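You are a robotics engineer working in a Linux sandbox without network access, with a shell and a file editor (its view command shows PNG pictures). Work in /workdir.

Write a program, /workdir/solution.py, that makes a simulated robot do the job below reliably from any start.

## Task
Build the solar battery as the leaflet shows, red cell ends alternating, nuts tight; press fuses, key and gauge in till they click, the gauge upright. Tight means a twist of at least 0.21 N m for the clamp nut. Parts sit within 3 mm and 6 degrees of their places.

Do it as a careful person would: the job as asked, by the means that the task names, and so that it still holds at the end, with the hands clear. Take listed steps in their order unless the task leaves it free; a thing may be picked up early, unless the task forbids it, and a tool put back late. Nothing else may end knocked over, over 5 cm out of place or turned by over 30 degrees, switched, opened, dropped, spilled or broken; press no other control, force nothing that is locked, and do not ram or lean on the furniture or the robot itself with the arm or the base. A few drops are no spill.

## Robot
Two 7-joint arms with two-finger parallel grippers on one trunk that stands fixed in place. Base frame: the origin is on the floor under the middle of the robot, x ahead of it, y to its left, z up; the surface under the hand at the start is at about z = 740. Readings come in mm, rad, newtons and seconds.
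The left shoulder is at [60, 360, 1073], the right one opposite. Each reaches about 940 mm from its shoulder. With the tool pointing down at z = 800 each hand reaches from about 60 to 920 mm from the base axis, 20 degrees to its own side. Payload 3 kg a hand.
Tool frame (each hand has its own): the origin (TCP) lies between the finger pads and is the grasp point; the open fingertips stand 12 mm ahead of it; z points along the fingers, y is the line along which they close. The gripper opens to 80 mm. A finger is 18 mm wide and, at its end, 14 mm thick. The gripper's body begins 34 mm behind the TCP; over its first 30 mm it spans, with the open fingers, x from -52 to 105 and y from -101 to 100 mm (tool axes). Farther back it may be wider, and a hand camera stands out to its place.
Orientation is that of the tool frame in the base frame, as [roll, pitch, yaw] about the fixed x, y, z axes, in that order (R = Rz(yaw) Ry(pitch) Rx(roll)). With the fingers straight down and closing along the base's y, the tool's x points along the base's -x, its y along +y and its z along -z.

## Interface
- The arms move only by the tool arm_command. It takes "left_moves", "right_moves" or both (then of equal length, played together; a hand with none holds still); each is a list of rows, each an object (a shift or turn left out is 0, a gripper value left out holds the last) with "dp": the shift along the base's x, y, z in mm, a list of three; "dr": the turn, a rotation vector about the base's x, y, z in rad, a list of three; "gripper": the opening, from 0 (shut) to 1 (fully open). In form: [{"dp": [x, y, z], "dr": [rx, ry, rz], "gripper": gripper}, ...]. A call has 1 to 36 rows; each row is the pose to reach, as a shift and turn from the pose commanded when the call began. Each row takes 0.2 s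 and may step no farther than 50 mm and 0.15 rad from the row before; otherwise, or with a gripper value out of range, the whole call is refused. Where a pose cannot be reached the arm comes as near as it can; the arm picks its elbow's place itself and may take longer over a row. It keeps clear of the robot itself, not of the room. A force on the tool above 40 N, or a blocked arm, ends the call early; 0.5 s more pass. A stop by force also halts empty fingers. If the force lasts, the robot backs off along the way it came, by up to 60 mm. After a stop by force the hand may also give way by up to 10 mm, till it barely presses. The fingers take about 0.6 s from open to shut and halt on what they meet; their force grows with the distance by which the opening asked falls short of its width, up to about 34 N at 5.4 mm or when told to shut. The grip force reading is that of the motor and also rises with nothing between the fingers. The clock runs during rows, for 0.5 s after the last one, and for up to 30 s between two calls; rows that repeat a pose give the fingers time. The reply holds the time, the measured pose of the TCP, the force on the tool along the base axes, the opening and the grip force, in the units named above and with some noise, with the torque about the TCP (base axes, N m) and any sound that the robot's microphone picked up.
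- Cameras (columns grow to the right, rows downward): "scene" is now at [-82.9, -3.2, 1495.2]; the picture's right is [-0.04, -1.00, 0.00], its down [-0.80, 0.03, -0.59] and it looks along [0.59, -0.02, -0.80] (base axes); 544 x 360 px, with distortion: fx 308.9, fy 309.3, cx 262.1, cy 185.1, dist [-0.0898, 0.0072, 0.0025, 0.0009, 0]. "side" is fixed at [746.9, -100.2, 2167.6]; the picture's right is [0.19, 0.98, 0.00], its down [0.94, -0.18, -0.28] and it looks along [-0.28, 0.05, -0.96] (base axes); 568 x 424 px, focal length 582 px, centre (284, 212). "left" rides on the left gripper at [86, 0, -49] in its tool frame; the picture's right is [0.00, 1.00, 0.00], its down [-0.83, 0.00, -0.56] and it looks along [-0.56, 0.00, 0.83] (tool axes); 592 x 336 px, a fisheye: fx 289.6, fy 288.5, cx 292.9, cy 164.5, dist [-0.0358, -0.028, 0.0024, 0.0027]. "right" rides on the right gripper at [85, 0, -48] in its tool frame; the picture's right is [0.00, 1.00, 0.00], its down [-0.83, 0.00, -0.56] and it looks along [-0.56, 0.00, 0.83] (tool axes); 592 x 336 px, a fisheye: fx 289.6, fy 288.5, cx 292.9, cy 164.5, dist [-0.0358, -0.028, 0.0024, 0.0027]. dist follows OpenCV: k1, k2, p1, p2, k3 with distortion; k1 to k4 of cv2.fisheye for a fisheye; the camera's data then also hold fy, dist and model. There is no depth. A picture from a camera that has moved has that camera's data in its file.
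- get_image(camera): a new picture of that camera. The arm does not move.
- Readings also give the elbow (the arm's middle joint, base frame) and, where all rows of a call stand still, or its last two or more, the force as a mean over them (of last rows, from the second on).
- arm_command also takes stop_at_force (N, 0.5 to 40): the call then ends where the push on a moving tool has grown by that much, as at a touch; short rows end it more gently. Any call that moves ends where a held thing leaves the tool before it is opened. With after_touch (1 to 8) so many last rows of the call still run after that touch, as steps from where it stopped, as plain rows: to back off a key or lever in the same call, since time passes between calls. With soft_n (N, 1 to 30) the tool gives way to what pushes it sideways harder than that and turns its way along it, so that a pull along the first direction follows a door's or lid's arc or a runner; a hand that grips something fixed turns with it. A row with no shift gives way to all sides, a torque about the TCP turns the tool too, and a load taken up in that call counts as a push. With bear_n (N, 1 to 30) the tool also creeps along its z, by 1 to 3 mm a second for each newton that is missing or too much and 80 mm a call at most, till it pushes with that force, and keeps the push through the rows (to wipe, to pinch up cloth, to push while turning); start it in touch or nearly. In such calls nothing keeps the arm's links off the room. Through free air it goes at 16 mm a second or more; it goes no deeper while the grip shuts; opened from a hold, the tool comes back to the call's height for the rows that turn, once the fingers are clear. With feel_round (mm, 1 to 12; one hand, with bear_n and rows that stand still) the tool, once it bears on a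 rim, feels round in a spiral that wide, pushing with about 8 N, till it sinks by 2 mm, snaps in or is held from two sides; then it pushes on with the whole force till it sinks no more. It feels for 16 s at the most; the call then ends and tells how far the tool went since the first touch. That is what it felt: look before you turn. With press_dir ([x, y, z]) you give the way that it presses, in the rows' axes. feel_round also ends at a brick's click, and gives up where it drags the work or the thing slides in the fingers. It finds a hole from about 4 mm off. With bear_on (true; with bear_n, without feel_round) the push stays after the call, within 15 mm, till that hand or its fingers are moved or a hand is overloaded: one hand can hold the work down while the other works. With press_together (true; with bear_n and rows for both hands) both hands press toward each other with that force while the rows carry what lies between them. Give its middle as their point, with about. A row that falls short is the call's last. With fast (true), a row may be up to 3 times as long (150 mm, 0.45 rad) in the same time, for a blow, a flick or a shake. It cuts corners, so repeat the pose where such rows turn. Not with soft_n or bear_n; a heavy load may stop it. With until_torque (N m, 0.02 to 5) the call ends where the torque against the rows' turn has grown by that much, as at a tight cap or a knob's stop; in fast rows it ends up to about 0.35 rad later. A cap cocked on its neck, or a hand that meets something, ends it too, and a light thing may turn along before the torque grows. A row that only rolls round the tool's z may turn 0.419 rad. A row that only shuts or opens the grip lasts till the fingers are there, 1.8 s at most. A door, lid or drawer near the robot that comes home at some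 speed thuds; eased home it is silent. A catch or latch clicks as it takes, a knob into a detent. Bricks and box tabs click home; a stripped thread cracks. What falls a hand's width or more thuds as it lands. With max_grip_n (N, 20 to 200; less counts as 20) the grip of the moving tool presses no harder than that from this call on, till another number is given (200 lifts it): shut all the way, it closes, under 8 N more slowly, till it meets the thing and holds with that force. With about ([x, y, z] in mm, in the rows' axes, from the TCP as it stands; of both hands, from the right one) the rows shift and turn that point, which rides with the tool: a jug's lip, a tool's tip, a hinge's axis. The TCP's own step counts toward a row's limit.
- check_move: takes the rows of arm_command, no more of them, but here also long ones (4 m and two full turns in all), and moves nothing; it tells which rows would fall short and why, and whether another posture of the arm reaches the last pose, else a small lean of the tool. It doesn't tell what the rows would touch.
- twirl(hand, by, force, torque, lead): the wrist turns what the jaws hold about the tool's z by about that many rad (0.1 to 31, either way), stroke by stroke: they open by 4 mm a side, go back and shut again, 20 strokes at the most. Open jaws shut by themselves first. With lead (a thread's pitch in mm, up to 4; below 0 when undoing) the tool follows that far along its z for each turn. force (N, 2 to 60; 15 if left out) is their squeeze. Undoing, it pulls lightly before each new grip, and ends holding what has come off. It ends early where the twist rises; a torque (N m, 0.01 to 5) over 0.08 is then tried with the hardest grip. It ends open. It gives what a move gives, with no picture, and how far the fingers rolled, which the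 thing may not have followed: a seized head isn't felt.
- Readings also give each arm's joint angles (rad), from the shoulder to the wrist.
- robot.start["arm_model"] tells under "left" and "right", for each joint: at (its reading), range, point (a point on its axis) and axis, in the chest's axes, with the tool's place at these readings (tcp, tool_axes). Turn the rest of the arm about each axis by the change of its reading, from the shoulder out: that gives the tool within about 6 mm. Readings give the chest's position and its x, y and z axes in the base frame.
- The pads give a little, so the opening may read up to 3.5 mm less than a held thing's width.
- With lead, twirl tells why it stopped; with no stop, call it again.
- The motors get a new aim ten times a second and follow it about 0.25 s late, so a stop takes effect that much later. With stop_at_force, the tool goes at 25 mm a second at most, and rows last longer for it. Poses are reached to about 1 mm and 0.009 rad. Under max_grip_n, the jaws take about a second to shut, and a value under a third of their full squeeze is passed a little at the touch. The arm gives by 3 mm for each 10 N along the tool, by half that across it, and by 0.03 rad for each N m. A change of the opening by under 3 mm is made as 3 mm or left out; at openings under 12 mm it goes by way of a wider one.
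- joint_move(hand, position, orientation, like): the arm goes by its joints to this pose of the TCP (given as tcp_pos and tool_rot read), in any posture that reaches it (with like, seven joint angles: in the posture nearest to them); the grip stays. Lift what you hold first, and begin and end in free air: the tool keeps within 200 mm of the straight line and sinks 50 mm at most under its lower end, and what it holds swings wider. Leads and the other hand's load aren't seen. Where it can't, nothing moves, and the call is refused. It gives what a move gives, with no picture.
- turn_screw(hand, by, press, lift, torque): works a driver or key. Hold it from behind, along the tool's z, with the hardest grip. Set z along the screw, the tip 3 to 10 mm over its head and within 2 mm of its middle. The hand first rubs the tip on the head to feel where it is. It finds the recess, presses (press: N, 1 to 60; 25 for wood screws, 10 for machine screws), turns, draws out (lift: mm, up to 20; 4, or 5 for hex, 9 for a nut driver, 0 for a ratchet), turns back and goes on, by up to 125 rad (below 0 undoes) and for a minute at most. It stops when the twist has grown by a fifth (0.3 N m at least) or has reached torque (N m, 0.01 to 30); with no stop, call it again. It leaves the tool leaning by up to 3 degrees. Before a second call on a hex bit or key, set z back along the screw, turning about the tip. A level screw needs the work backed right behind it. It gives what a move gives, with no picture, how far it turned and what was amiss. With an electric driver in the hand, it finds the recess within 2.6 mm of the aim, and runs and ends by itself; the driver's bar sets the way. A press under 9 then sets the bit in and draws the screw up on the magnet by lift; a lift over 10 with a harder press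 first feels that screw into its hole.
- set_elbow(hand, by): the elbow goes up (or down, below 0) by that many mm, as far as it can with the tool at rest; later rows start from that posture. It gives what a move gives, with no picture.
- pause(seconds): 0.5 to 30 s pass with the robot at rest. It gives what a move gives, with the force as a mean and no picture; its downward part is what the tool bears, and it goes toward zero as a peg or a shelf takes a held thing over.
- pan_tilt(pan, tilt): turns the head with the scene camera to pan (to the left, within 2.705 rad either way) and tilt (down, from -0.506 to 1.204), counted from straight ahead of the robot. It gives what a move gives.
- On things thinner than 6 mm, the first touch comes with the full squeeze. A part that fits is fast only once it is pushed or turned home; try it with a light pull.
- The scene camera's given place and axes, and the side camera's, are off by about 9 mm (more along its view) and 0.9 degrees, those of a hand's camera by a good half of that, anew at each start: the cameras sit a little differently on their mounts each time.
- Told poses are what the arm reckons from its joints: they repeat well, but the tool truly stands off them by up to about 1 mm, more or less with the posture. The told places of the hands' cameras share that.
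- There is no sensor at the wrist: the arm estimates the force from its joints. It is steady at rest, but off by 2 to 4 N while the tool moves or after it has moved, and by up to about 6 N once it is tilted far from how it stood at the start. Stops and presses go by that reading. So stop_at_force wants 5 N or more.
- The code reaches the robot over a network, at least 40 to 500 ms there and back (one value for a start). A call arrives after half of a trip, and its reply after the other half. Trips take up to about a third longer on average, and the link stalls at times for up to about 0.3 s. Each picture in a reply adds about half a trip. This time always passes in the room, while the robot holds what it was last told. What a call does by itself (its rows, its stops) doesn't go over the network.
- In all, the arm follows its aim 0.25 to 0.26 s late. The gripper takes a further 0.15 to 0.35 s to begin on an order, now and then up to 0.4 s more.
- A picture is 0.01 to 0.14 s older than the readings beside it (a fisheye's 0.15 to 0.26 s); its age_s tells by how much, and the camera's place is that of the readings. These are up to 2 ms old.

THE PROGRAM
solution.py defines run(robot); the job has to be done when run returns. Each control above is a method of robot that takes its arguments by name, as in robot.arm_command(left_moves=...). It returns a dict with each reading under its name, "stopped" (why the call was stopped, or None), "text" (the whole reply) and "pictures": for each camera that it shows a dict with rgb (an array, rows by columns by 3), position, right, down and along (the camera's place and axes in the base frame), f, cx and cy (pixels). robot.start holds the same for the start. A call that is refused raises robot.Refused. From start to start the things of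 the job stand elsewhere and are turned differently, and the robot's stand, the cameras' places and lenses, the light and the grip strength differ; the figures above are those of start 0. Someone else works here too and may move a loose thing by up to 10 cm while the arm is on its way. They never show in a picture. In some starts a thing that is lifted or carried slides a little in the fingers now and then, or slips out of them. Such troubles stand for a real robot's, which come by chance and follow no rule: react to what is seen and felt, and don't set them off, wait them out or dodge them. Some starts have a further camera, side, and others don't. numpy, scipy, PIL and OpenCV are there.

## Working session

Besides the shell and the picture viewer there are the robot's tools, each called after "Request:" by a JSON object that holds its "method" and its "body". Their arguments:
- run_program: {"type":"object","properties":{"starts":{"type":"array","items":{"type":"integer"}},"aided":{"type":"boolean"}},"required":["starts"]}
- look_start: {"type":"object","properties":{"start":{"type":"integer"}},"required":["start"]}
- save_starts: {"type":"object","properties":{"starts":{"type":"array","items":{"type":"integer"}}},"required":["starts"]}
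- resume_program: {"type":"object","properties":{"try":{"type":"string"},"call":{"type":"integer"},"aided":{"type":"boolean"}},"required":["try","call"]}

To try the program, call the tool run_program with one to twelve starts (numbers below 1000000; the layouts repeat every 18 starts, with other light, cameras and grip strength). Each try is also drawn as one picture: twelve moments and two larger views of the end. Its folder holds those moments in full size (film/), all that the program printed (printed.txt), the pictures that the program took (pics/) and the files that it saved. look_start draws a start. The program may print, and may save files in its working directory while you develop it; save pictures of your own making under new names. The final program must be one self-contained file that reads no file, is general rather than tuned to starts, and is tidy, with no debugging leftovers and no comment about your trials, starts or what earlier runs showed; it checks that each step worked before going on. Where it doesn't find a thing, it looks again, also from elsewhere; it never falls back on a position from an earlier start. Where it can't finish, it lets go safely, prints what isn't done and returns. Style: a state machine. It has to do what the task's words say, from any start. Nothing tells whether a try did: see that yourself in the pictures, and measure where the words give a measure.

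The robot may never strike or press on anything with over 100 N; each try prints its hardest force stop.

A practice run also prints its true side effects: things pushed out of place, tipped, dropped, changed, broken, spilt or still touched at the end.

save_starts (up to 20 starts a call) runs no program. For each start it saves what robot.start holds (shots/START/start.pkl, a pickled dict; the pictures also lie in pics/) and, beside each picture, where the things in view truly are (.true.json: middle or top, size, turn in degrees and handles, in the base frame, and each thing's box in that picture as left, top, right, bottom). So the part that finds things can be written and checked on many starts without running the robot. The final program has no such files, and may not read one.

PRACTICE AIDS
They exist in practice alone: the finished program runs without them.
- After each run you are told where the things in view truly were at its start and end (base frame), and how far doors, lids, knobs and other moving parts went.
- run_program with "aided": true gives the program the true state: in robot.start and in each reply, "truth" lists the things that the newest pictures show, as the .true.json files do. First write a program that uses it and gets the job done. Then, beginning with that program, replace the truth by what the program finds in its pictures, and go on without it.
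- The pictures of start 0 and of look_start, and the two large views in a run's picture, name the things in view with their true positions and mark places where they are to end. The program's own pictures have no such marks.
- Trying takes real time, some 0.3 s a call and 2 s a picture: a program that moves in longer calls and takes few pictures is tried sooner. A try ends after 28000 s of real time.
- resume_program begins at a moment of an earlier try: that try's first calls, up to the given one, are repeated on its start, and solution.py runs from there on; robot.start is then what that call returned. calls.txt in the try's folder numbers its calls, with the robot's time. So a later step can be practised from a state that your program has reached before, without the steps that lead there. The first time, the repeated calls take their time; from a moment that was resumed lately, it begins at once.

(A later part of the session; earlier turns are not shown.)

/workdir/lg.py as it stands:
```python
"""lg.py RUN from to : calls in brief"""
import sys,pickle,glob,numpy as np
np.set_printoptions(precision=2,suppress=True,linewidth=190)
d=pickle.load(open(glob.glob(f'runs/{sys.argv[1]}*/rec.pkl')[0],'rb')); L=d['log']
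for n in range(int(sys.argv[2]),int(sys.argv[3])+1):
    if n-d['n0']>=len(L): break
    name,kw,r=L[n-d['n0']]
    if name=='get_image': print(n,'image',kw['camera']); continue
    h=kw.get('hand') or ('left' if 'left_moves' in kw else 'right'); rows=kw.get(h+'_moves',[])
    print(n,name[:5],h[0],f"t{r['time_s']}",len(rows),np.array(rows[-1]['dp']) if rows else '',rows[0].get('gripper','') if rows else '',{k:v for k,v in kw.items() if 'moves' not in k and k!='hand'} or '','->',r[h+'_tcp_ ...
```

```bash
cd /workdir; cat runs/044_start145/log.txt | cut -c1-260 | tail -n +150 | grep -v "^    sight\|^    in hand\|^    case" 
```

```text
    sunk [-0.01 -0.18  0.12] [-1.1 -1.2 -1.4]
    check [ 0.03  0.87 -0.05] [ 0.6 -0.1  0. ] 0.79 
@342 cell at [578. 462. 799.] left w52 p[ 0.  0. 96.] z[ 0.  0. -1.] to [619.  66. 747.] yaw -1.6 cpu 61
    sunk [-0.18 -0.74 -0.32] [-1.4  0.6 -5.7]
    check [-0.01 -0.75  0.05] [-0.7 -0.2 -0.1] 0.8 
@362 cell at [602. 231. 799.] left w52 p[-0.  1. 98.] z[ 0.   -0.3  -0.96] to [619.  22. 747.] yaw -1.6 cpu 64
    sunk [0.3  0.13 0.02] [-1.2 -0.5 -5.3]
    check [-0.24 -0.28 -0.02] [-0.5  0.1 -0.2] 0.66 
@384 cell at [691. 376. 799.] left w52 p[ 0.  0. 96.] z[ 0.  0. -1.] to [619. -22. 747.] yaw -1.6 cpu 67
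      [394] arm_command: stopped in row 4 (left hand): the held thing left the tool
cell: the left arm was stopped: stopped in row 4 (left hand): the held thing left the tool; the commanded pose is now the measured one
    FOUND cell [690. 377. 798.] up [0. 0. 1.] 0.77
@406 cell at [690. 377. 799.] left w52 p[ 0.  0. 97.] z[ 0.   -0.15 -0.99] to [619. -22. 747.] yaw -1.6 cpu 72
    sunk [-0.   -0.23 -0.51] [-0.7 -1.7 -4. ]
    check [ 0.24  0.95 -0.14] [ 0.8  0.2 -0. ] 0.75 
@429 cell at [706.  40. 799.] right w52 p[ 0. -0. 97.] z[ 0.    0.15 -0.99] to [619. -66. 747.] yaw 1.6 cpu 75
    sunk [ 0.09  0.7  -0.97] [-0.4  1.4 -1.7]
    check [ 0.29  0.08 -0.66] [-0.1  0.   0.4] 0.8 
@452 link at [ 487. -216.  749.] right w15 p[ 0.  0. 17.] z[ 0.  0. -1.] to [635.  44. 854.] yaw 1.6 cpu 78
    sunk [0.35 0.02 1.69] [0.2 1.5 1.6]
    check [ 0.25 -0.99  1.97] [0.5 0.1 0.4] 0.77 
@472 link at [ 463. -299.  749.] right w15 p[ 0.  0. 17.] z[ 0.  0. -1.] to [604.   0. 854.] yaw 1.6 cpu 80
      [482] arm_command: stopped in row 6 (right hand): the held thing left the tool
link: the right arm was stopped: stopped in row 6 (right hand): the held thing left the tool; the commanded pose is now the measured one
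    FOUND link [ 411. -412.  747.] up [-1.  0. -0.] 0.71
@490 link at [ 801. -393.  749.] right w15 p[ 0.  0. 17.] z[ 0.  0. -1.] to [604.   0. 854.] yaw 1.6 cpu 85
      [501] arm_command: heard: thud | stopped in row 9 (right hand): the held thing left the tool
link: the right arm was stopped: stopped in row 9 (right hand): the held thing left the tool; the commanded pose is now the measured one
    FOUND link [ 729. -249.  749.] up [ 0. -0.  1.] 0.79
@513 link at [ 411. -412.  747.] right w62 p[-8.  0.  1.] z[0.96 0.   0.3 ] > w15 p[ 0. -0. 18.] z[ 0.    0.15 -0.99] to [604.   0. 854.] yaw -1.6 cpu 88
      [523] arm_command: stopped in row 6 (right hand): the held thing left the tool
link: the right arm was stopped: stopped in row 6 (right hand): the held thing left the tool; the commanded pose is now the measured one
      [524] arm_command: heard: thud, thud
    FOUND link [ 542. -761.  749.] up [-0. -0. -1.] 0.52
@533 link at [ 542. -761.  749.] right w62 p[ 0.  0. -5.] z[0. 0. 1.] > w18 p[-6.  0. 16.] z[1. 0. 0.] to [ 473. -267.  747.] yaw -2.4 cpu 92
link: the link is not where it was
    MISSING ['link']
    MISSING ['link']
    FOUND link [792. 759. 749.] up [ 0.  0. -1.] 0.65
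@567 link at [ 729. -249.  749.] right w18 p[ 0.  0. 18.] z[ 0.  0. -1.] to [ 540. -260.  740.] yaw 0.8 cpu 102
    FOUND link [ 539. -260.  749.] up [-0.01 -0.01  1.  ] 0.85
@592 link at [ 539. -260.  749.] right w15 p[-0.  0. 18.] z[ 0.   -0.15 -0.99] to [604.   0. 854.] yaw 1.6 cpu 107
    follow [ 0.63 -0.36  0.06  0.    0.    0.  ] [0.71, 0.69, 0.11, 0.13]
    sunk [0.08 0.4  0.96] [ 2.4  1.  -0.9]
    check [-0.2  -0.03  2.3 ] [0.1 0.6 0.1] 0.8 
@621 link at [792. 759. 749.] left w62 p[-1.  0. -7.] z[ 0.3  -0.    0.96] to [600. 280. 759.] yaw -0.0 cpu 114
link: the link is not where it was
    MISSING ['link']
    FOUND link [ 709. -755.  749.] up [-0. -0.  1.] 0.51
@636 link at [ 709. -755.  749.] right w15 p[ 0.  0. 18.] z[ 0.   -0.15 -0.99] to [635. -44. 854.] yaw 1.6 cpu 119
link: the link is not where it was
    MISSING ['link']
    MISSING ['link']
    FOUND link [397. 761. 749.] up [ 0.  0. -1.] 0.56
@670 link at [397. 761. 749.] left w62 p[ 0.  0. -5.] z[0. 0. 1.] to [580. 280. 759.] yaw -0.1 cpu 134
link: the link is not where it was
    MISSING ['link']
    FOUND link [ 870. -766.  747.] up [-1. -0. -0.] 0.53
link: no hand can take it to its place
    MISSING ['link']
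    MISSING ['link']
    FOUND link [395. 760. 749.] up [ 0.  0. -1.] 0.57
@725 link at [395. 760. 749.] left w62 p[ 0.  0. -6.] z[-0.15  0.    0.99] to [580. 280. 759.] yaw -0.1 cpu 316
link: the link is not where it was
    MISSING ['link']
    MISSING ['link']
    MISSING ['link']
link: it is nowhere to be seen
    MISSING ['link']
    MISSING ['link']
    MISSING ['link']
link: it is nowhere to be seen
    MISSING ['link']
    MISSING ['link']
    MISSING ['link']
link: it is nowhere to be seen
not done: link, red terminal, black terminal, pressure plate, nut, nut
calls 829 cpu 336 done 14 troubles [('red fuse', 1), ('cell', 1), ('link', 4), ('link', 8)]
```

```bash
cd /workdir; cat src/i_plan.py
```

```text
# ---------------------------------------------------------------- the leaflet's steps, and how to hold each part

HALF_TURN = pose(axes=rot(Z * PI))


@dataclass(eq=False)
class Step:
    """A part's place in the case's frame. entry is the height over that place at which it meets its rim or post."""
    shape: Shape
    place: np.ndarray
    entry: float
    ending: str = "rest"
    part: Thing = None
    troubles: int = 0
    bumps: int = 0
    plans: int = 0
    setbacks: Counter = field(default_factory=Counter)

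    def twins(self):
        """The turns about the upright that leave the step done."""
        count = 1 if self.shape is GAUGE else self.shape.folds or 12
        return [pose(axes=rot(Z * 2 * PI * k / count)) for k in range(count)]

    def outcomes(self):
        """The poses in which the part may be left at its place: rightly, turned round, or hanging on one rod's top."""
        hanging = [pose(Z * self.entry / 2, rot(X * self.entry / (2 * y))) for y in ROD_Y if self.shape is PRESSURE_PLATE]
        return [self.place @ T for T in (np.eye(4), HALF_TURN, *hanging)]


def leaflet_steps():
    washer = FLOOR + WASHER_TOP
    return [
        *[Step(FUSES[colour], pose([SOCKET_X, y, DECK - 12]), 12, "click") for colour, y in FUSE_Y.items()],
        Step(KEY, pose([SOCKET_X, KEY_Y, DECK - 16]), 16, "click"),
        Step(GAUGE, pose([SOCKET_X, GAUGE_Y, DECK - 14]), 14, "click"),
        *[Step(INSULATOR, pose([0, y, FLOOR]), 40 - FLOOR) for y in SLOT_Y],
        *[Step(CELL, pose([0, y, FLOOR], rot(Z * PI * k)), 40 - FLOOR) for k, y in enumerate(POCKET_Y)],
        *[Step(LINK, pose([POST_X * (-1) ** k, y, washer]), 10) for k, y in enumerate(SLOT_Y)],
        Step(TERMINALS["red"], pose([-POST_X, POCKET_Y[0], washer]), 10),
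        Step(TERMINALS["black"], pose([-POST_X, POCKET_Y[3], washer]), 10),
        Step(PRESSURE_PLATE, pose([0, 0, SHOULDER]), ROD_TOP - SHOULDER),
        *[Step(NUT, pose([0, y, SHOULDER + 12]), ROD_TOP - SHOULDER - 12, "screw") for y in ROD_Y]]


@dataclass
class Hold:
    arm: Arm
    grip: Grip
    cost: float


@dataclass
class Plan:
    """The holds through which a part goes on its way to the target, and its pose as it passes from hand to hand.

    A part that is dragged is not gripped: the fingertips bear on its top.
    """
    part: Thing
    holds: list
    target: np.ndarray
    meeting: np.ndarray = None
    dragged: bool = False

    @property
    def cost(self):
        return sum(hold.cost for hold in self.holds) + HANDOVER_COST * (len(self.holds) - 1)


LEAST_PLAY, HANDOVER_COST, SETBACK_COST, HANDOVER_Z, HOVER = 2.5, 12.0, 8.0, 1075.0, 110.0
LEAST_OUTREACH, MOST_CAUTION = 305.0, 4
MEETING_SPOTS = [(-20, 250), (-60, 200), (-110, 100), (-110, 0), (-180, 0)]


class Planner:
    """Chooses the arms and grips for taking a part to a target. things are all that stands about, but for the part.

    setbacks counts how often each grip has failed. caution is the extra room that the hand needs where it lifts the part,
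    and keeps the wrist farther from the shoulder too.
    """

    def __init__(self, arms, things, setbacks, caution=0.0):
        self.arms, self.things, self.setbacks, self.caution, self.known = arms, things, setbacks, caution, {}

    def crowding(self, T, width, spare=0.0):
        """The cost of letting the hand down to a pose; infinite if it doesn't fit."""
        key = (*np.round(T[:3].ravel(), 2) + 0.0, width)
            room = FAR if T[2, 2] < -0.8 else -FAR
            for up in (0, 60):
                if room >= 0:
                    room = min(room, clearance(shifted(T, Z * up), width + 2 * LEAST_PLAY, self.things))
            self.known[key] = room
        return max(0.0, 6 - self.known[key]) ** 2 / 5 if self.known[key] >= spare else math.inf

    def reaches(self, arm, T):
        """Whether the arm gets down to a pose from over it."""
        key = (*np.round(T[:3].ravel(), 2) + 0.0, arm)
            rise = max(HOVER, CRUISE_Z + 30 - T[2, 3])
            easy = stretch(arm, T) < 12 and length(outreach(arm, T)[0]) > LEAST_OUTREACH + 6 * self.caution
            course = arm.course(*arm.ready, shifted(T, Z * rise)) if easy else None
            joints = arm.follow(course[1], [shifted(T, Z * rise / 2), T]) if course else None
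            self.known[key] = joints is not None and wrist_clearance(arm, joints, self.things) >= 0

    def holds(self, T, grips, spare=0.0):
        """The holds that have room at a part in this pose, the cheapest first."""
        options = [(self.crowding(T @ grip.T, grip.width, spare), grip) for grip in grips]
        return sorted((Hold(arm, grip, cost + grip.cost / 2 + SETBACK_COST * self.setbacks[grip] + stretch(arm, T @ grip.T))
                       for cost, grip in options if cost < math.inf for arm in self.arms), key=lambda hold: hold.cost)

    def lifts(self, part, most):
        """The holds in reach that lift the part: first its own grips, then rough ones."""
        for rough in (False, True):
            holds = self.holds(part.T, pinches(part) if rough else part.shape.grips, self.caution)
            holds = (hold for hold in holds if not rough or clearance(part.T @ hold.grip.T, hold.grip.width + 8, [part]) >= 0)
            yield list(itertools.islice((hold for hold in holds if self.reaches(hold.arm, part.T @ hold.grip.T)), most))

    def ease(self, part):
        """2 if one of its own grips lifts the part, 1 if only a rough one does, else 0."""
        return next((2 - k for k, lifts in enumerate(self.lifts(part, 1)) if lifts), 0)

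    def plan(self, part, targets):
        """The cheapest plan that is in reach, or None."""
        lifts, plans = self.holds(part.T, part.shape.grips, self.caution), []
        for target in targets:
            for first, last in itertools.product(lifts, self.holds(target, part.shape.grips)):
                if first.arm is last.arm and first.grip is last.grip:
                    plans.append(Plan(part, [replace(first, cost=first.cost + last.cost)], target))
                elif first.arm is not last.arm and abs(first.grip.approach @ last.grip.approach) < 0.1:
                    plans.append(Plan(part, [first, last], target))
        return next(filter(self.works, sorted(plans, key=lambda plan: plan.cost)), None)

    def works(self, plan):
        """Tells whether the arms can follow the plan, and fills in where they meet."""
        first, last = plan.holds[0], plan.holds[-1]
        if not (self.reaches(first.arm, plan.part.T @ first.grip.T) and self.reaches(last.arm, plan.target @ last.grip.T)):
            return False
        plan.meeting = self.meeting(plan.part, first, last) if first is not last and can_pass(first.grip, last.grip) else None
        return first is last or plan.meeting is not None

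    def meeting(self, part, giver, taker):
        """A pose of the part in which the giver holds it from the side and the taker comes from above, or None.

        It is best beside the case, on the part's side: what falls there is far from the table's edge and from the pockets.
        """
        case = next(thing.T for thing in self.things if thing.shape is CASE)
        hanging, toward = pose(axes=taker.grip.hanging), apply(inv(case), part.middle)[1]
        side = hanging @ giver.grip.T
        for (x, y), bearing in itertools.product(MEETING_SPOTS, (1.2, 0.8, 1.57, 0.4)):
            turn = -giver.arm.side * bearing - math.atan2(side[1, 2], side[0, 2])
            T = pose(apply(case, [x, math.copysign(y, toward), HANDOVER_Z - TABLE_Z - side[2, 3]]), rot(Z * turn)) @ hanging
            giving, taking = T @ giver.grip.T, T @ taker.grip.T
            if max(stretch(giver.arm, giving), stretch(taker.arm, taking)) < 5 and self.reaches(taker.arm, taking):
                course = giver.arm.course(*giver.arm.ready, giving)
                if course and wrist_clearance(giver.arm, course[1], self.things) >= FAR:
                    return T
        return None

    def shift(self, part, lifts, target):
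        """The cheapest plan by which one of these holds takes the part to the target, or None."""
        holds = [replace(hold, cost=hold.cost + stretch(hold.arm, target @ hold.grip.T) + crowding) for hold in lifts
                 if (crowding := self.crowding(shifted(target, 2 * Z) @ hold.grip.T, hold.grip.width)) < math.inf]
        return next(filter(self.works, (Plan(part, [hold], target) for hold in sorted(holds, key=lambda hold: hold.cost))), None)

    def aside(self, part, on_table, wanted=lambda T: True):
        """A plan that takes the part to an open place on the table that is wanted there, or None."""
        for lifts in filter(None, self.lifts(part, 16)):
            plans = filter(None, (self.shift(part, lifts, T) for T in open_places(part, self.things, on_table)))
            if plan := next((plan for plan in plans if wanted(plan.target)), None):
                return plan
        return None

    def dragging(self, part, on_table, case):
        """A plan that drags a part that lies too tightly for any grip to the nearest place where its own grips fit.

        If there is no such place, it is dragged to a roomier one, or the plan is None. No way is taken in which it might topple.
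        """
        def room(T):
            return min(things_gap(Thing(part.shape, T), thing) for thing in self.things)

        careful, possible = Planner(self.arms, self.things, self.setbacks, MOST_CAUTION), []
        ways = [rot(Z * (heading(case.T) + turn)) @ X for turn in np.arange(16) * PI / 8]
        extents, holds = np.ptp(apply(part.T, part.shape.hull) @ np.transpose(ways), axis=0), self.holds(part.T, bearings(part))
        ways = [(way, holds) for way, extent in zip(ways, extents) if top_of(part) - foot_of(part) < max(30, 0.6 * extent)]
        for distance in range(15, 271, 15):
            ways = [(way, [hold for hold in holds
                           if self.crowding(shifted(part.T, distance * way) @ hold.grip.T, hold.grip.width) < math.inf])
                    for way, holds in ways if holds and can_slide(part, distance * way, self.things, on_table)]
            for way, holds in ways if distance % 30 == 0 else ():
                plans = (Plan(part, [hold], shifted(part.T, distance * way), dragged=True) for hold in holds)
                for plan in itertools.islice(filter(self.works, plans), 1):
                    if all(next(careful.lifts(Thing(part.shape, shifted(plan.target, -short * way)), 1)) for short in (15, 0)):
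                        return plan
                    possible.append(plan)
        roomier = (plan for plan in possible if room(plan.target) > room(part.T) + 5)
        return max(roomier, key=lambda plan: room(plan.target), default=None)

    def turning(self, part, on_table):
        """A plan that lays a part that is upside down on its side, or sets one on its side upright; None if there is none."""
        rest = next(rest for rest in part.shape.rests if (abs(rest[2, 2]) < 0.5 if part.upside_down else rest[2, 2] > 0.9))
        return self.plan(part, open_places(Thing(part.shape, pose(part.T[:3, 3], rest)), self.things, on_table, 8))

    def unload(self, arm, on_table, skip):
        """A plan that sets what the arm holds down on an open place, not on the first so many if there are more."""
        hanging = Thing(arm.held.shape, pose(arm.held.T[:3, 3], arm.grip.hanging))
        places = (T for T in open_places(hanging, self.things, on_table)
                  if self.crowding(T @ inv(arm.in_hand), arm.grip.width) < math.inf and self.reaches(arm, T @ inv(arm.in_hand)))
        if not (places := list(itertools.islice(places, skip + 1))):
            raise Trouble(f"there is no room to put the {arm.held.shape.name} down")
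        return Plan(arm.held, [Hold(arm, arm.grip, 0)], places[-1])


@cache
def can_pass(first, second):
    """Whether a second hand can come down on a part that a first one holds, and the first one draw back."""
    ways = itertools.chain(
        ((first.T, first.width, shifted(second.T, -second.approach * up), second.width + 8) for up in (0, 15, 35)),
        ((first.T @ pose(-Z * back), first.width + 8, second.T, second.width) for back in (0, 15, 35)))
    return all(hands_clearance(*way) >= 0 for way in ways)


def pinches(part):
    """Rough grips across a part's outline, whichever way it lies, where it doesn't taper between the pads.

    They come from above, and on a part that lies aslant also from halfway to its slant.
    """
    axes = part.T[:3, :3].T * np.sign(part.T[2, :3])[:, None]
    slant, found = swing(Z, axes[axes[:, 2].argmax()]), []
    tilts = [0 * slant] + [slant / 2] * int(length(slant) > 0.15)
    for tilt, turn, offset in itertools.product(tilts, np.arange(12) * PI / 12, (0, -4, 4)):
        frame = pose(part.middle, rot(tilt) @ rot(Z * turn))
        to_part, points = inv(part.T) @ frame, apply(inv(frame) @ part.T, part.shape.hull)
        _, side, height = points[np.abs(points[:, 0] - offset) < 10].T
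        for level in np.arange(max(height.min() + 1.5, height.max() - 34), height.max() - 4, 5):
            spanned, on_pads = side[height > level - 1], side[(height > level + 2.5) & (height < level + 18)]
            if len(on_pads) and (width := np.ptp(spanned)) < min(FULL_OPENING - 4, np.ptp(on_pads) + 2):
                tips = apply(to_part, [offset, spanned.min() + width / 2, level])
                cost = width / 2 + abs(offset) + 2 * (level - height.min())
                found += [replace(grip, rough=True)
                          for grip in grips(tips, to_part[:3, 1], -to_part[:3, 2], width, (0.2, 0.4, 0.6), cost)]
    return found


def bearings(part):
    """The ways in which the fingertips can bear on the top of a part, near its middle."""
    spots = part.middle + lattice((-10, 0, 10), (-10, 0, 10), [0])
    spots[:, 2] = level_at(spots, [part])
    return [grip for spot, turn in itertools.product(spots[spots[:, 2] > part.middle[2]], np.arange(8) * PI / 8)
            for grip in grips(apply(inv(part.T), spot), (rot(Z * turn) @ Y) @ part.T[:3, :3], -part.T[2, :3], 8,
                              (0.15, 0.3, 0.5), length((spot - part.middle)[:2]) / 2)]


def can_slide(part, way, things, on_table):
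    """Whether the part, shifted so, is on the table and no deeper in any of the things than it seems to be now."""
    there = Thing(part.shape, shifted(part.T, way))
    cells = np.rint((apply(there.T, part.shape.hull)[:, :2] - [CHART_X[0], CHART_Y[0]]) / CHART_STEP).T
    return (ndimage.map_coordinates(on_table.reshape(len(CHART_X), -1), cells, order=0).all()
            and all(things_gap(there, thing) > min(2, things_gap(part, thing)) - 1 for thing in things))


def outreach(arm, T):
    """The level ways to the wrist from the arm's own shoulder and from the other one."""
    return T[:2, 3] - 200 * T[:2, 2] - arm.pivots[0, :2] * [[1, 1], [1, -1]]


def stretch(arm, T):
    """The cost of a tool pose for an arm: far out, close to a shoulder, over on the other side, or with the wrist wound."""
    out, across = outreach(arm, T)
    wound = abs(wrap(yaw_and_tilt(T)[0] - math.atan2(out[1], out[0]) + 0.75 * arm.side))
    beyond = [(340 - length(out)) / 35, (340 - length(across)) / 20, (-arm.side * T[1, 3] - 150) / 80, wound - 1.6]
    return ((length(out) - 520) / 170) ** 2 + np.sum(np.maximum(beyond, 0) ** 2)


def open_places(part, things, on_table, count=200):
    """Poses on the table for the part, lying as it does now: the roomiest and nearest first."""
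    grid = lattice(CHART_X, CHART_Y, [TABLE_Z])
    room = ndimage.distance_transform_edt(on_table.reshape(len(CHART_X), -1)).ravel() * CHART_STEP - 10
    for thing in things:
        outline = cKDTree(apply(thing.T, thinned(thing.shape.hull, 1500))[:, :2])
        keep_off = 60 if thing.shape is CASE else 30 * (top_of(thing) > TABLE_Z + 45)
        room = np.minimum(room, outline.query(grid[:, :2], distance_upper_bound=160)[0] - keep_off)
    room = room.reshape(len(CHART_X), -1)
    spots, places = lattice(np.arange(260, 760, 20), np.arange(-600, 700, 20)), []
    effort = length(spots - part.middle[:2]) / 30 + length(spots - [450, 0]) / 25
    for turn in np.arange(-3, 5) * PI / 4 - wrap(4 * heading(part.T)) / 4 * part.upright:
        T = resting(part.shape, rot(Z * turn) @ part.T[:3, :3], np.zeros(3), TABLE_Z)
        cells = (spots[:, None] + apply(T, thinned(part.shape.hull, 80))[:, :2] - grid[0, :2]) / CHART_STEP
        least = ndimage.map_coordinates(room, np.moveaxis(cells, -1, 0), order=1).min(1)
        merit = np.where(least > 8, np.minimum(least, 45) - effort - abs(turn), -np.inf)
        while merit.max() > -np.inf:
            places.append((merit.max(), shifted(T, [*spots[merit.argmax()], 0])))
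            merit[length(spots - spots[merit.argmax()]) < 70] = -np.inf
    return [T for _, T in sorted(places, key=lambda place: -place[0])[:count]]


def next_plan(arms, things, step, case, on_table, caution):
    """The plan for the step, or else one that moves a part aside to make it possible; None if neither."""
    loose = [thing for thing in things if thing.shape.grips and not thing.fitted]
    targets = [case.T @ step.place @ twin for twin in step.twins()]

    def planner(*without, more=()):
        return Planner(arms, [thing for thing in things if thing not in without] + list(more), step.setbacks, caution)

    def freeing(part, blockers, wanted=lambda T: True):
        """Moves the part aside, or else the nearest of the things that may be in its way, or else drags it out."""
        plan = planner(part).aside(part, on_table, wanted)
        near = sorted((thing for thing in blockers if thing is not part),
                      key=lambda thing: things_gap(thing, part) + length(thing.middle - part.middle))
        if not plan and not planner(part).ease(part):
            for k, blocker in enumerate(near[:4]):
                cleared = [part, *near[:k + 1]]
                if planner(*cleared).ease(part):
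                    plan = freeing(blocker, near, lambda T: planner(*cleared, more=[Thing(blocker.shape, T)]).ease(part))
                    break
            return plan or planner(part).dragging(part, on_table, case)
        return plan

    ghost = Thing(step.shape, targets[0])
    on_place = [thing for thing in loose
                if any(things_gap(thing, Thing(step.shape, shifted(ghost.T, Z * up))) < 0 for up in (0, 10, 20, 40))]
    if on_place and max(on_place, key=top_of).shape is not step.shape:
        return freeing(max(on_place, key=top_of), loose)
    for later in loose:
        if later.shape is not step.shape and length(later.middle - ghost.middle) < later.shape.radius + 170:
            afterwards = planner(*loose, more=[ghost])
            if (ease := afterwards.ease(later)) < 2 and ease < planner(*loose).ease(later):
                if plan := freeing(later, loose, lambda T: afterwards.ease(Thing(later.shape, T)) > ease):
                    return plan

    def onward(own, part):
        """A hand-over gives a quarter turn, and a gauge has to show its dial before it is taken to its place."""
        if part.upside_down or (part.shape is GAUGE and not part.upright):
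            return own.turning(part, on_table)
        return own.plan(part, targets)

    parts = [max(on_place, key=top_of)] if on_place else [thing for thing in loose if thing.shape is step.shape]
    plans = [plan for part in parts if (plan := onward(planner(part), part))]
    if plans:
        return min(plans, key=lambda plan: plan.cost)
    for part in parts:
        own = planner(part)
        if plan := freeing(part, loose, lambda T: onward(own, Thing(part.shape, T))):
            return plan
    near = sorted((thing for thing in loose if length(thing.middle - ghost.middle) < 170), key=top_of, reverse=True)
    if any(onward(planner(part, *near), part) for part in parts):
        for blocker in near:
            if plan := freeing(blocker, loose, lambda T: length((T - ghost.T)[:2, 3]) > 190):
                return plan
    return next(filter(None, (freeing(part, loose, lambda T: length((T - part.T)[:2, 3]) > 60) for part in parts)), None)
```

```bash
cd /workdir; cat src/j_job.py
```

```text
# ---------------------------------------------------------------- the job

SURVEY_SPOTS = [(-200, 400), (-40, 400), (130, 400), (130, 140), (-40, 140), (-200, 140)]
CASE_VIEWS = [(290, 0.9, 0.55), (290, 0.0, 0.7), (270, -1.2, 0.35), (250, -2.5, 0.2)]
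HEAD_TURNS = [(0.0, 0.9), (0.0, 1.1), (0.3, 0.9), (-0.3, 0.9), (0.0, 0.7)]
NEAR = Leeway((6, 6, 2), (0.01, 0.01, 0.15))
UNSTEADY = Leeway((4, 4, 4), (0.05, 0.05, 0.05))
SIGHTED = Leeway((4, 4, 2), (0.004, 0.004, 0.03))
MOST_TROUBLES, MOST_PLANS = 8, 20
ENDINGS = {"rest": "in place", "click": "in place and clicked", "screw": "in place and tight"}
SEATED_TWIST, LAST_TURN = 0.25, 0.26


class Job(Mover):
    """The state machine. Each state is a method that returns the next one.

    views are those of the work in hand. lost are the things that have to be looked for, as they were last known.
    case_checked tells whether the case has been looked for since a part was last taken up or let go.
    rounds counts how often each arm has looked over the table.
    """

    def __init__(self, robot):
        super().__init__(robot)
        self.steps, self.views, self.lost = leaflet_steps(), [], []
        self.step = self.steps[0]
        self.plan = self.on_table = None
        self.case_checked, self.rounds = False, Counter()

    def run(self, state):
        """Goes from state to state. Whatever fails in one, a move or a reckoning, leads to recovery."""
        while state:
            try:
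                state = state()
            except (Trouble, self.robot.Refused, ArithmeticError, LookupError, ValueError) as trouble:
                print(f"{self.step.shape.name}: {trouble}")
                self.step.troubles += 1
                beyond = self.step.troubles - MOST_TROUBLES
                state = self.recover if beyond < 3 else self.give_up if beyond == 3 else None
        left = [step.shape.name for step in self.steps if not step.part]
        print("not done: " + ", ".join(left) if left else "the battery is built")

    # ------------------------------------------------------------ knowing where things are

    def find_case(self):
        picture = self.robot.start["pictures"]["scene"]
        if self.step.troubles:
            for arm in self.arms:
                self.park(arm, 250)
            pan, tilt = HEAD_TURNS[(self.step.troubles - 1) % len(HEAD_TURNS)]
            self.robot.pan_tilt(pan=pan, tilt=tilt)
            picture = self.robot.get_image(camera="scene")["pictures"]["scene"]
        T = find_case(View(picture, Lens()))
        if T is None:
            raise Trouble("the case is not to be seen")
        self.case = Thing(CASE, pose([*T[:2, 3], TABLE_Z], rot(Z * heading(T))))
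        behind = Shape("room for the leaflet", [box(300, 600, (0, 4), "white")], step=10)
        self.things = [self.case, Thing(behind, self.case.T @ pose([225, 0, 130], LEAFLET.rests[0]))]
        return self.survey

    def look_over_table(self, arm):
        """Views of the table on the arm's side, from other sides each time."""
        yaws = np.roll([0, -0.5 * arm.side, 0.5 * arm.side], self.rounds[arm])
        self.rounds[arm] += 1
        views = [self.look_at(arm, apply(self.case.T, [x, arm.side * y, 0]), 300, yaws, (0.15, 0.35, 0.55, 0.75))
                 for x, y in SURVEY_SPOTS]
        return [view for view in views if view]

    def survey(self):
        views = []
        for arm in self.arms:
            own = self.look_over_table(arm)
            own += [self.look_at(arm, apply(self.case.T, [-40, 0, 35]), distance, arm.side * yaw * np.array([1, 0.8, 0.6]),
                                 (lean, lean + 0.2, lean - 0.2)) for distance, yaw, lean in CASE_VIEWS]
            own = [view for view in own if view]
            self.case.T = calibrate_on_case(arm.lens, own[-7:])
            views += own
        self.case.T = fit(CASE, shifted(self.case.T, Z * (TABLE_Z - self.case.T[2, 3])), views, STANDING, reaches=(3, 2, 1.5))
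        chart = Chart(views, [self.case, find_leaflet(views, self.case)])
        chart.find([PRESSURE_PLATE, FULL_RACK, BLOCK] + [CELL] * 4)
        chart.find([LINK] * 3 + [GAUGE, KEY, NUT, NUT, *FUSES.values()])
        chart.find(list(TERMINALS.values()))
        self.things, self.on_table = chart.things, chart.on_table & ~chart.clutter()
        for thing in list(self.things):
            if thing.shape is FULL_RACK:
                thing.shape = RACK
                self.things += [Thing(INSULATOR, thing.T @ pose([0, y, RACK_FLOOR])) for y in RACK_Y]
        self.discover(views)
        self.look_again(views, self.missing)
        return self.choose

    def look_again(self, views, is_amiss):
        for arm in self.arms:
            if is_amiss():
                views += self.look_over_table(arm)
                self.discover(views)

    def missing(self):
        wanted = Counter([RACK, BLOCK] + [step.shape for step in self.steps])
        return list((wanted - Counter(thing.shape for thing in self.things)).elements())

    def discover(self, views):
        """Adds the missing things that the views show, however they lie, and those that these have pushed away."""
        for _ in range(2):
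            wanted, step = self.missing(), self.step
            if not (views and wanted):
                break
            chart = Chart(views, self.things, self.on_table)
            chart.find([shape for shape in wanted if not shape.grips])
            guesses = [Thing(step.shape, self.case.T @ T, fitted=True) for T in step.outcomes()]
            chart.find_again([shape for shape in wanted if shape.grips], self.lost + guesses)
            pushed = [thing for thing in self.things if thing not in chart.things]
            self.things = [thing if thing in self.things else replace(thing, fitted=False) for thing in chart.things]
            self.lost = [thing for thing in self.lost + pushed if thing.shape in self.missing()]
            if not pushed:
                break
        for thing in (thing for thing in self.things if not thing.fixed):
            others = self.around(thing)
            thing.T = oriented(thing, best_views(views, apply(thing.T, thing.shape.high * Z), others, 4), others)

    def lose(self, thing):
        self.things.remove(thing)
        self.lost.append(thing)

    def look_round(self, spot, arm):
        """Views of a spot from three sides."""
        turn = (0.0, 0.5, -0.5)[self.step.troubles % 3]
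        views = [self.look_at(arm, spot, 270, yaw + turn + np.array([0, 0.4, -0.4]), (0.45, 0.25, 0.05))
                 for yaw in (-1.3, 0, 1.3)]
        return [view for view in views if view]

    def search(self):
        views = []
        for thing in self.lost:
            if thing in self.lost:
                level = level_at(thing.middle, self.around())
                spot = np.r_[thing.middle[:2], min(thing.middle[2], level + thing.shape.radius)]
                views += self.look_round(spot, min(self.arms, key=lambda arm: abs(length((spot - arm.pivots[0])[:2]) - 480)))
                if self.case_in_view(views)[1]:
                    self.refit_case(views)
                self.discover(views)
        self.look_again(views, lambda: self.lost or self.step.shape in self.missing())
        if self.step.shape in self.missing():
            raise Trouble("it is nowhere to be seen")
        self.lost = []
        return self.choose

    def refit_case(self, views):
        """Finds in the views where the case stands now. What is fitted to it has gone along."""
        fitted = [thing for thing in self.things if thing.fitted]
        loose, found = self.around(self.case, *fitted), []
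        for guess in [self.case, *Chart(views, loose, self.on_table).standing(CASE, 1)] if views else ():
            others = loose + [Thing(thing.shape, guess.T @ inv(self.case.T) @ thing.T) for thing in fitted]
            found.append(judged(CASE, fit(CASE, guess.T, views, STANDING, others), views, others))
        best = max(found, key=lambda case: case.quality, default=self.case)
        note("follow", pose_error(CASE, best.T, self.case.T), [round(case.quality, 2) for case in found])
        if best.quality > 0.5:
            move = best.T @ inv(self.case.T)
            for thing in [self.case, *fitted]:
                thing.T = move @ thing.T

    def follow_case(self):
        """Looks at the case and the step's place from farther off and from several sides."""
        arm, place = self.plan.holds[-1].arm, inv(self.case.T) @ self.plan.target
        views = self.look_round((self.case.middle + self.plan.target[:3, 3]) / 2, arm)
        self.refit_case(views)
        self.plan.target, self.views, self.case_checked = self.case.T @ place, self.views + views, True
        return self.carry if arm.held else self.check

    def sighted(self, part, leeway, least=0.5):
        """Fits the part to the views. Tells whether the newest ones bear it out."""
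        others, found = self.around(part), []
        for turn in (0, -0.16, 0.16):
            T = fit(part.shape, turned(part.T, Z * turn, part.middle), self.views, leeway, others, (6, 5, 4, 3, 2, 2, 1.5))
            found.append((judged(part.shape, T, self.views[-2:], others).quality - 0.2 * abs(turn), T))
        quality, T = max(found, key=lambda candidate: candidate[0])
        shown = len(edge_points(self.views[-1], part.shape, T, others)[0]) > 30
        if quality < least or (shown and judged(part.shape, T, self.views[-1:], others).quality < 0.7 * least):
            return False
        part.T = dial_upward(T, self.views, others) if part.shape is GAUGE and part in self.around() and part.upright else T
        return True

    def sight(self, arm, part, leeway, least=0.5):
        """Takes another view of a part before the hand goes on to it, and sees that its neighbours are where they were."""
        self.views.append(self.look(arm))
        gone = [] if self.step.troubles > 1 else [
            thing for thing in self.around(part) if not thing.fixed and length(thing.middle - arm.T[:3, 3]) < 280
            and is_gone(thing, self.views[-1], self.around(thing))]
        for thing in gone:
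            self.lose(thing)
        if gone or not self.sighted(part, leeway, least):
            raise Trouble(f"the {(gone or [part])[0].shape.name} is not where it was")

    def watch(self, arm):
        """Looks how the part sits in the hand. Returns the view."""
        part, view = arm.held, self.look(arm)
        if arm.has_lost():
            raise Trouble(f"the {part.shape.name} has slipped out of the hand")
        part.T = in_fingers(part, arm.T, view)
        arm.in_hand = inv(arm.T) @ part.T
        return view

    def case_in_view(self, views):
        """The case's pose as the views show it, and whether they fail to bear that out."""
        others = [thing for thing in self.things if thing is not self.case]
        frame = fit(CASE, self.case.T, views, SIGHTED, others, (5, 4, 3, 2, 2, 1.5))
        match, count = edge_match(CASE, frame, views, others)
        note("case", pose_error(CASE, frame, self.case.T)[:3], match, count)
        return frame, match < 0.36 and count > 120

    def seat(self):
        """The step's place, as the views show it."""
        frame = self.case_in_view(self.views)[0]
        seat = frame @ inv(self.case.T) @ self.plan.target
        if self.step.shape is LINK or self.step.shape in TERMINALS.values():
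            posts = []
            for cell in (thing for thing in self.things if thing.shape is CELL):
                if abs(apply(inv(self.case.T), cell.middle)[1] - self.step.place[1, 3]) < 33:
                    T = fit(CELL, frame @ inv(self.case.T) @ cell.T, self.views, Leeway((1, 1, 1), (0.01, 0.01, 0.02)),
                            [thing for thing in self.things if thing is not cell], (4, 3, 2, 2, 1.5))
                    both = apply(T, [(x, 0, WASHER_TOP) for x in (-POST_X, POST_X)])
                    posts.append(both[length(both - seat[:3, 3]).argmin()])
            seat = pose(np.mean(posts, 0), seat[:3, :3])
        return seat

    def at_place(self, shape, T):
        """Whether a thing of this shape and pose is the step's part, at or over its place."""
        return shape is self.step.shape and length((T - self.case.T @ self.step.place)[:2, 3]) < 4

    # ------------------------------------------------------------ taking a part

    def choose(self):
        todo = [step for step in self.steps if not step.part]
        if not todo or todo[0].troubles >= MOST_TROUBLES or todo[0].plans >= MOST_PLANS:
            return self.finish
        self.step, self.plan = todo[0], None
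        if self.lost or self.step.shape in self.missing():
            return self.search
        for part in (thing for thing in self.things if thing.shape.grips):
            part.T = shifted(part.T, Z * max(0.0, TABLE_Z - foot_of(part)))
        self.step.plans += 1
        cautions = range(min(2 * (self.step.bumps + self.step.troubles // 2), MOST_CAUTION), -1, -2)
        self.plan = next(filter(None, (next_plan(self.arms, self.things, self.step, self.case, self.on_table, caution)
                                       for caution in cautions)), None)
        if not self.plan:
            self.lose(next(thing for thing in self.things if thing.shape is self.step.shape and not thing.fitted))
            raise Trouble("no hand can take it to its place")
        return self.approach

    def widest(self, arm, T, width, least=LEAST_PLAY):
        """How far the fingers can open round the plan's part where it has this width."""
        plays = [play for play in (9, 6, 4) if self.room_for(arm, T, width + 2 * play, self.plan.part) >= 1]
        return min(width + 2 * max([least, *plays]), FULL_OPENING)

    def approach(self):
        part, hold = self.plan.part, self.plan.holds[0]
        planned, self.views = part.T, []
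        opening = self.widest(hold.arm, part.T @ hold.grip.T, hold.grip.width)
        if not self.go(hold.arm, [shifted(part.T @ hold.grip.T, Z * up) for up in (HOVER, 150, 190)], opening):
            raise Trouble(f"there is no way to the {part.shape.name}")
        self.sight(hold.arm, part, NEAR)
        part.T = oriented(part, self.views, self.around(part))
        off = pose_error(part.shape, part.T, planned)
        if length(off[:3]) > 6 or length(off[3:]) > 0.2:
            return self.choose
        return self.drag if self.plan.dragged else self.grasp

    def drag(self):
        part, hold = self.plan.part, self.plan.holds[0]
        arm, start = hold.arm, part.T @ hold.grip.T
        arm.line(shifted(start, Z * 20), hold.grip.width)
        if not arm.touch(shifted(start, -Z * 8), 6, 2) or arm.T[2, 3] > start[2, 3] + 6:
            raise Trouble(f"the fingertips did not come to bear on the {part.shape.name}")
        end = shifted(arm.T, (self.plan.target - part.T)[:3, 3] * [1, 1, 0])
        arm.play([arm.T] * 3 + between(arm.T, end, shift=8) + [end], bear_n=12, press_dir=[0, 0, -1])
        arm.line(shifted(arm.T, Z * 75), shift=20)
        part.T = self.plan.target
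        self.lose(part)
        return self.choose

    def close_in(self, hold, part, leeway, lowest):
        """Lets the open hand down round a part, looking at it on the way, and shuts the fingers."""
        arm, grip = hold.arm, hold.grip
        arm.line(shifted(part.T @ grip.T, Z * 40))
        self.sight(arm, part, leeway)
        goal = part.T @ grip.T
        goal[2, 3] = max(goal[2, 3], lowest)
        arm.line(shifted(goal, Z * 32))
        if arm.touch(goal, 8, 4.5):
            if arm.T[2, 3] > goal[2, 3] + 1.5:
                self.step.bumps += 1
                raise Trouble(f"the {arm.name} hand met something on its way to the {part.shape.name}")
            arm.line(shifted(goal, Z * 1.5))
        self.sight(arm, part, leeway, 0.3)
        arm.grip = grip
        arm.fingers(0)
        if arm.has_lost() or arm.opening > grip.width + 1.5:
            raise Trouble(f"the fingers did not close on the {part.shape.name}")
        arm.held, arm.in_hand = part, squared(inv(arm.T) @ part.T, grip)
        part.T, self.case_checked = arm.T @ arm.in_hand, False

    def grasp(self):
        part, hold = self.plan.part, self.plan.holds[0]
        level = max(TABLE_Z, foot_of(part))
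        self.close_in(hold, part, NEAR, (part.T @ hold.grip.T)[2, 3] + level - foot_of(part) - 0.5)
        if self.step.ending == "screw" and self.at_place(part.shape, part.T):
            return self.tighten
        self.watch(hold.arm)
        hold.arm.line(shifted(hold.arm.T, Z * HOVER), shift=25)
        return self.hand_over if len(self.plan.holds) > 1 else self.carry

    def hand_over(self):
        part, (first, second) = self.plan.part, self.plan.holds
        giver, taker, self.views = first.arm, second.arm, []
        if not self.go(giver, [self.plan.meeting @ inv(giver.in_hand)]):
            raise Trouble("there is no way to the meeting place")
        self.watch(giver)
        goal = part.T @ second.grip.T
        if not self.go(taker, [shifted(goal, Z * 90)], self.widest(taker, goal, second.grip.width, 5)):
            raise Trouble("there is no way to the meeting place")
        self.sight(taker, part, UNSTEADY)
        self.close_in(second, part, UNSTEADY, TABLE_Z)
        giver.let_go(first.grip.width + 10)
        giver.line(giver.T @ pose(-Z * 70), shift=20)
        self.watch(taker)
        self.park(giver, giver.side * self.case.T[1, 3] + 120)
        return self.carry

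    # ------------------------------------------------------------ setting it down

    def carry(self):
        arm, part = self.plan.holds[-1].arm, self.plan.part
        fitting = self.at_place(part.shape, self.plan.target)
        goal = shifted(self.plan.target @ inv(arm.in_hand), Z * self.step.entry * fitting)
        if not self.go(arm, [shifted(goal, Z * up) for up in (70, HOVER, 150)]):
            raise Trouble(f"there is no way to the place of the {part.shape.name}")
        self.views = [self.watch(arm)]
        if not fitting:
            return self.put_down
        in_doubt = self.step.troubles > 1 or self.case_in_view(self.views)[1]
        return self.follow_case if in_doubt and not self.case_checked else self.insert

    def put_down(self):
        arm, part = self.plan.holds[-1].arm, self.plan.part
        goal = self.plan.target @ inv(arm.in_hand)
        arm.line(shifted(goal, Z * 30), shift=25)
        if not arm.touch(shifted(goal, Z * 8), 6, 4.5):
            arm.touch(shifted(goal, -Z * 6), 6, 1.5)
        self.release(arm)
        part.T = shifted(self.plan.target, (part.T - self.plan.target)[:3, 3] * [1, 1, 0])
        if self.plan.holds[-1].grip.rough or self.step.troubles or not self.sighted(part, NEAR, 0.6):
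            self.lose(part)
        return self.choose

    def release(self, arm):
        """Lets go and rises, with a view from down there and one from above."""
        arm.held, self.case_checked = None, False
        arm.let_go(self.widest(arm, arm.T, arm.grip.width))
        self.views = [self.look(arm)]
        arm.line(shifted(arm.T, Z * 75), shift=20)
        self.views.append(self.look(arm))

    def insert(self):
        arm, step = self.plan.holds[-1].arm, self.step
        arm.line(shifted(self.seat() @ inv(arm.in_hand), Z * (step.entry + 18)), shift=25)
        self.views.append(self.watch(arm))
        goal, clicks = self.seat() @ inv(arm.in_hand), arm.clicks
        if clearance(goal, arm.opening, self.around()) < -2:
            raise Trouble("the hand has no room as the part sits in it now")

        def height():
            return arm.T[2, 3] - goal[2, 3]

        arm.line(shifted(goal, Z * (step.entry + 6)))
        arm.touch(shifted(goal, -Z * 8), 7, 2)
        note("sunk", arm.T[:3, 3] - goal[:3, 3], arm.force)
        # Where the pressure plate hangs on one rod alone, its middle is only half as high.
        rim = step.entry / 2 if step.shape is PRESSURE_PLATE else step.entry
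        if height() > rim - 4 and arm.clicks == clicks:
            arm.press(10, 3, feel_round=3 + min(step.troubles, 2))
            note("felt", arm.T[:3, 3] - goal[:3, 3], arm.force)
            if height() > rim - 3 and arm.clicks == clicks:
                raise Trouble("it does not go in")
        if step.ending == "screw":
            return self.tighten
        if step.ending == "click" or height() > 4:
            arm.press(28 if step.ending == "click" else 12)
            note("pressed", arm.T[:3, 3] - goal[:3, 3], arm.force)
        if step.ending == "click" and arm.clicks == clicks:
            raise Trouble("it does not click")
        in_doubt = step.ending == "rest" and height() > 4 or (step.shape is INSULATOR and arm.grip.width < 10)
        self.release(arm)
        return self.follow_case if in_doubt else self.check

    def tighten(self):
        """Runs the nut down till it has twice been felt to bear, and then gives it a last turn with the hardest grip."""
        arm, nut = self.plan.holds[-1].arm, self.plan.part
        centre = np.r_[arm.T[:2, 3], (self.plan.target @ inv(arm.in_hand))[2, 3] + 2.5]
        arm.held, nut.T, stops = None, self.plan.target, 0
        for _ in range(7):
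            stops += arm.twirl(22, SEATED_TWIST)
            note("twirl", stops, arm.T[:3, 3] - centre)
            arm.line(pose(centre, rot(Z * yaw_and_tilt(arm.unwound(LAST_TURN + 0.3))[0]) @ DOWN))
            if stops == 2:
                arm.wring(LAST_TURN)
                self.release(arm)
                return self.check
        raise Trouble("it does not come tight")

    def fault(self):
        """What the views show to be wrong with the part that was just fitted, or None."""
        shape, others, seat = self.step.shape, self.around(self.plan.part), self.seat()
        T = fit(shape, seat, self.views, Leeway((3, 3, 3), (0.05, 0.05, 0.05)), others)
        if shape is GAUGE:
            T = dial_upward(T, self.views, others)
        off, quality = pose_error(shape, T, seat), judged(shape, T, self.views, others).quality
        belied = any(covered > 1000 and good[0] < 0.45 * covered
                     for good, covered in (colour_match(shape, T, [view], others) for view in self.views if shape.radius > 40))
        note("check", off[:3], np.degrees(off[3:]).round(1), quality, "BELIED" * belied)
        least = 0.65 if shape is PRESSURE_PLATE else 0.42
        if belied or quality < least or np.any(np.abs(off) > [3.5, 3.5, 3.5, 0.11, 0.11, 0.09]):
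            return "it does not sit in its place"
        if shape is INSULATOR and any(juts_out(Thing(shape, T), view, others) > 0.2 for view in self.views[-3:]):
            return "it stands cocked in its slot"
        if shape.folds == 1 and judged(shape, T @ HALF_TURN, self.views, others).quality > quality:
            return "it is the wrong way round"
        return None

    def check(self):
        """A part that seems amiss gets a second look before it is taken out again."""
        if fault := self.fault():
            if not self.case_checked:
                return self.follow_case
            raise Trouble(fault)
        self.step.part = part = self.plan.part
        part.T, part.fitted = self.plan.target, True
        print(f"{part.shape.name}: {ENDINGS[self.step.ending]}")
        return self.choose

    # ------------------------------------------------------------ when something went wrong

    def recover(self):
        """Frees the hands. A part that is still held is put down, any other one is looked for."""
        plan, self.plan = self.plan, None
        if plan:
            self.step.setbacks.update(hold.grip for hold in plan.holds)
        for arm in self.arms:
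            if arm.grip and (not arm.held or arm.has_lost()):
                arm.let_go(max(arm.opening, arm.grip.width + 6))
        if plan and plan.part in self.around():
            self.lose(plan.part)
        for arm in sorted(self.arms, key=lambda arm: arm.T[2, 2]):
            self.draw_back(arm)
        for arm in self.arms:
            if arm.held:
                self.plan = Planner(self.arms, self.around(), Counter()).unload(arm, self.on_table, 2 * (self.step.troubles - 1))
                return self.carry
        return self.find_case if self.on_table is None else self.choose

    def draw_back(self, arm):
        """Takes the hand up out of tight places, or back if it lies level."""
        way = Z if arm.T[2, 2] < -0.7 else -arm.T[:3, 2]
        tight = self.room_for(arm, arm.T, arm.opening) < FAR
        goal = self.cruising(arm, shifted(arm.unwound(0.15), 70 * way * tight), 0)
        if not np.allclose(goal, arm.T):
            arm.line(goal, shift=20)

    def give_up(self):
        """Sets down what is still held right where the hand is."""
        for arm in self.arms:
            if arm.held:
                arm.touch(shifted(arm.T, Z * (TABLE_Z - 5 - foot_of(arm.held))), 6, 5)
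                arm.let_go(arm.grip.width + 8)
                arm.play(between(arm.T, shifted(arm.T, Z * 100), shift=20))
        return self.finish

    def finish(self):
        for arm in self.arms:
            self.park(arm, 100)


def squared(in_hand, grip):
    """A part's pose in the hand once the pads have turned it square and pushed it to the middle."""
    in_hand = turned(in_hand, swing(in_hand[:3, :3] @ grip.T[:3, 1], Y), apply(in_hand, grip.T[:3, 3]))
    return shifted(in_hand, -Y * apply(in_hand, grip.T[:3, 3])[1])


def run(robot):
    job = Job(robot)
    job.run(job.find_case)
```

```bash
cd /workdir; ls runs/044_start145; sed -n '515,530p' runs/044_start145/calls.txt | cut -c1-260; python3 lg.py 044_start145 518 526 | cut -c1-260
```

```text
calls.txt
film
film.png
log.txt
pics
printed.txt
rec.pkl
solution.py
515 949.9 s get_image
516 951.5 s arm_command
517 951.8 s get_image
518 953.2 s arm_command
519 955.8 s arm_command
520 956.1 s get_image
521 958.7 s arm_command
522 959.0 s get_image
523 961.2 s arm_command
524 963.6 s arm_command
525 965.4 s arm_command
526 966.8 s arm_command
527 968.6 s joint_move
528 973.8 s arm_command
529 974.0 s get_image
530 977.4 s arm_command
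518 arm_c r t953.2 2 [-0.27 -0.58 -7.03]   -> [408.2, -421.3, 787.9]  F [2.7, 1.8, 1.5] w 79.9 0.1 
519 arm_c r t955.8 9 [ -0.27   0.22 -32.63]  {'stop_at_force': 8} -> [408.3, -421.3, 754.8]  F [0.5, 3.1, -0.6] w 79.9 0.1 
520 image right
521 arm_c r t958.7 3 [0. 0. 0.] 0.0  -> [407.8, -420.6, 755.1]  F [1.1, 1.2, -0.1] w 61.2 31.2 
522 image right
523 arm_c r t961.2 6 [  0.   0. 110.]   -> [408.0, -421.4, 865.5]  F [2.3, 2.3, -2.1] w 19.7 0.0 stopped in row 6 (ri
524 arm_c r t963.6 3 [0. 0. 0.] 0.84375  -> [408.0, -421.4, 865.5]  F [3.5, 1.8, -1.3] w 67.0 0.1 
525 arm_c r t965.4 5 [ 0.    0.   68.68]   -> [407.5, -421.4, 934.6]  F [1.4, 2.5, -3.0] w 67.0 0.1 
526 arm_c r t966.8 3 [ 0.    0.   49.58]   -> [407.4, -421.0, 984.0]  F [1.2, 1.6, -0.2] w 67.0 0.1 
```

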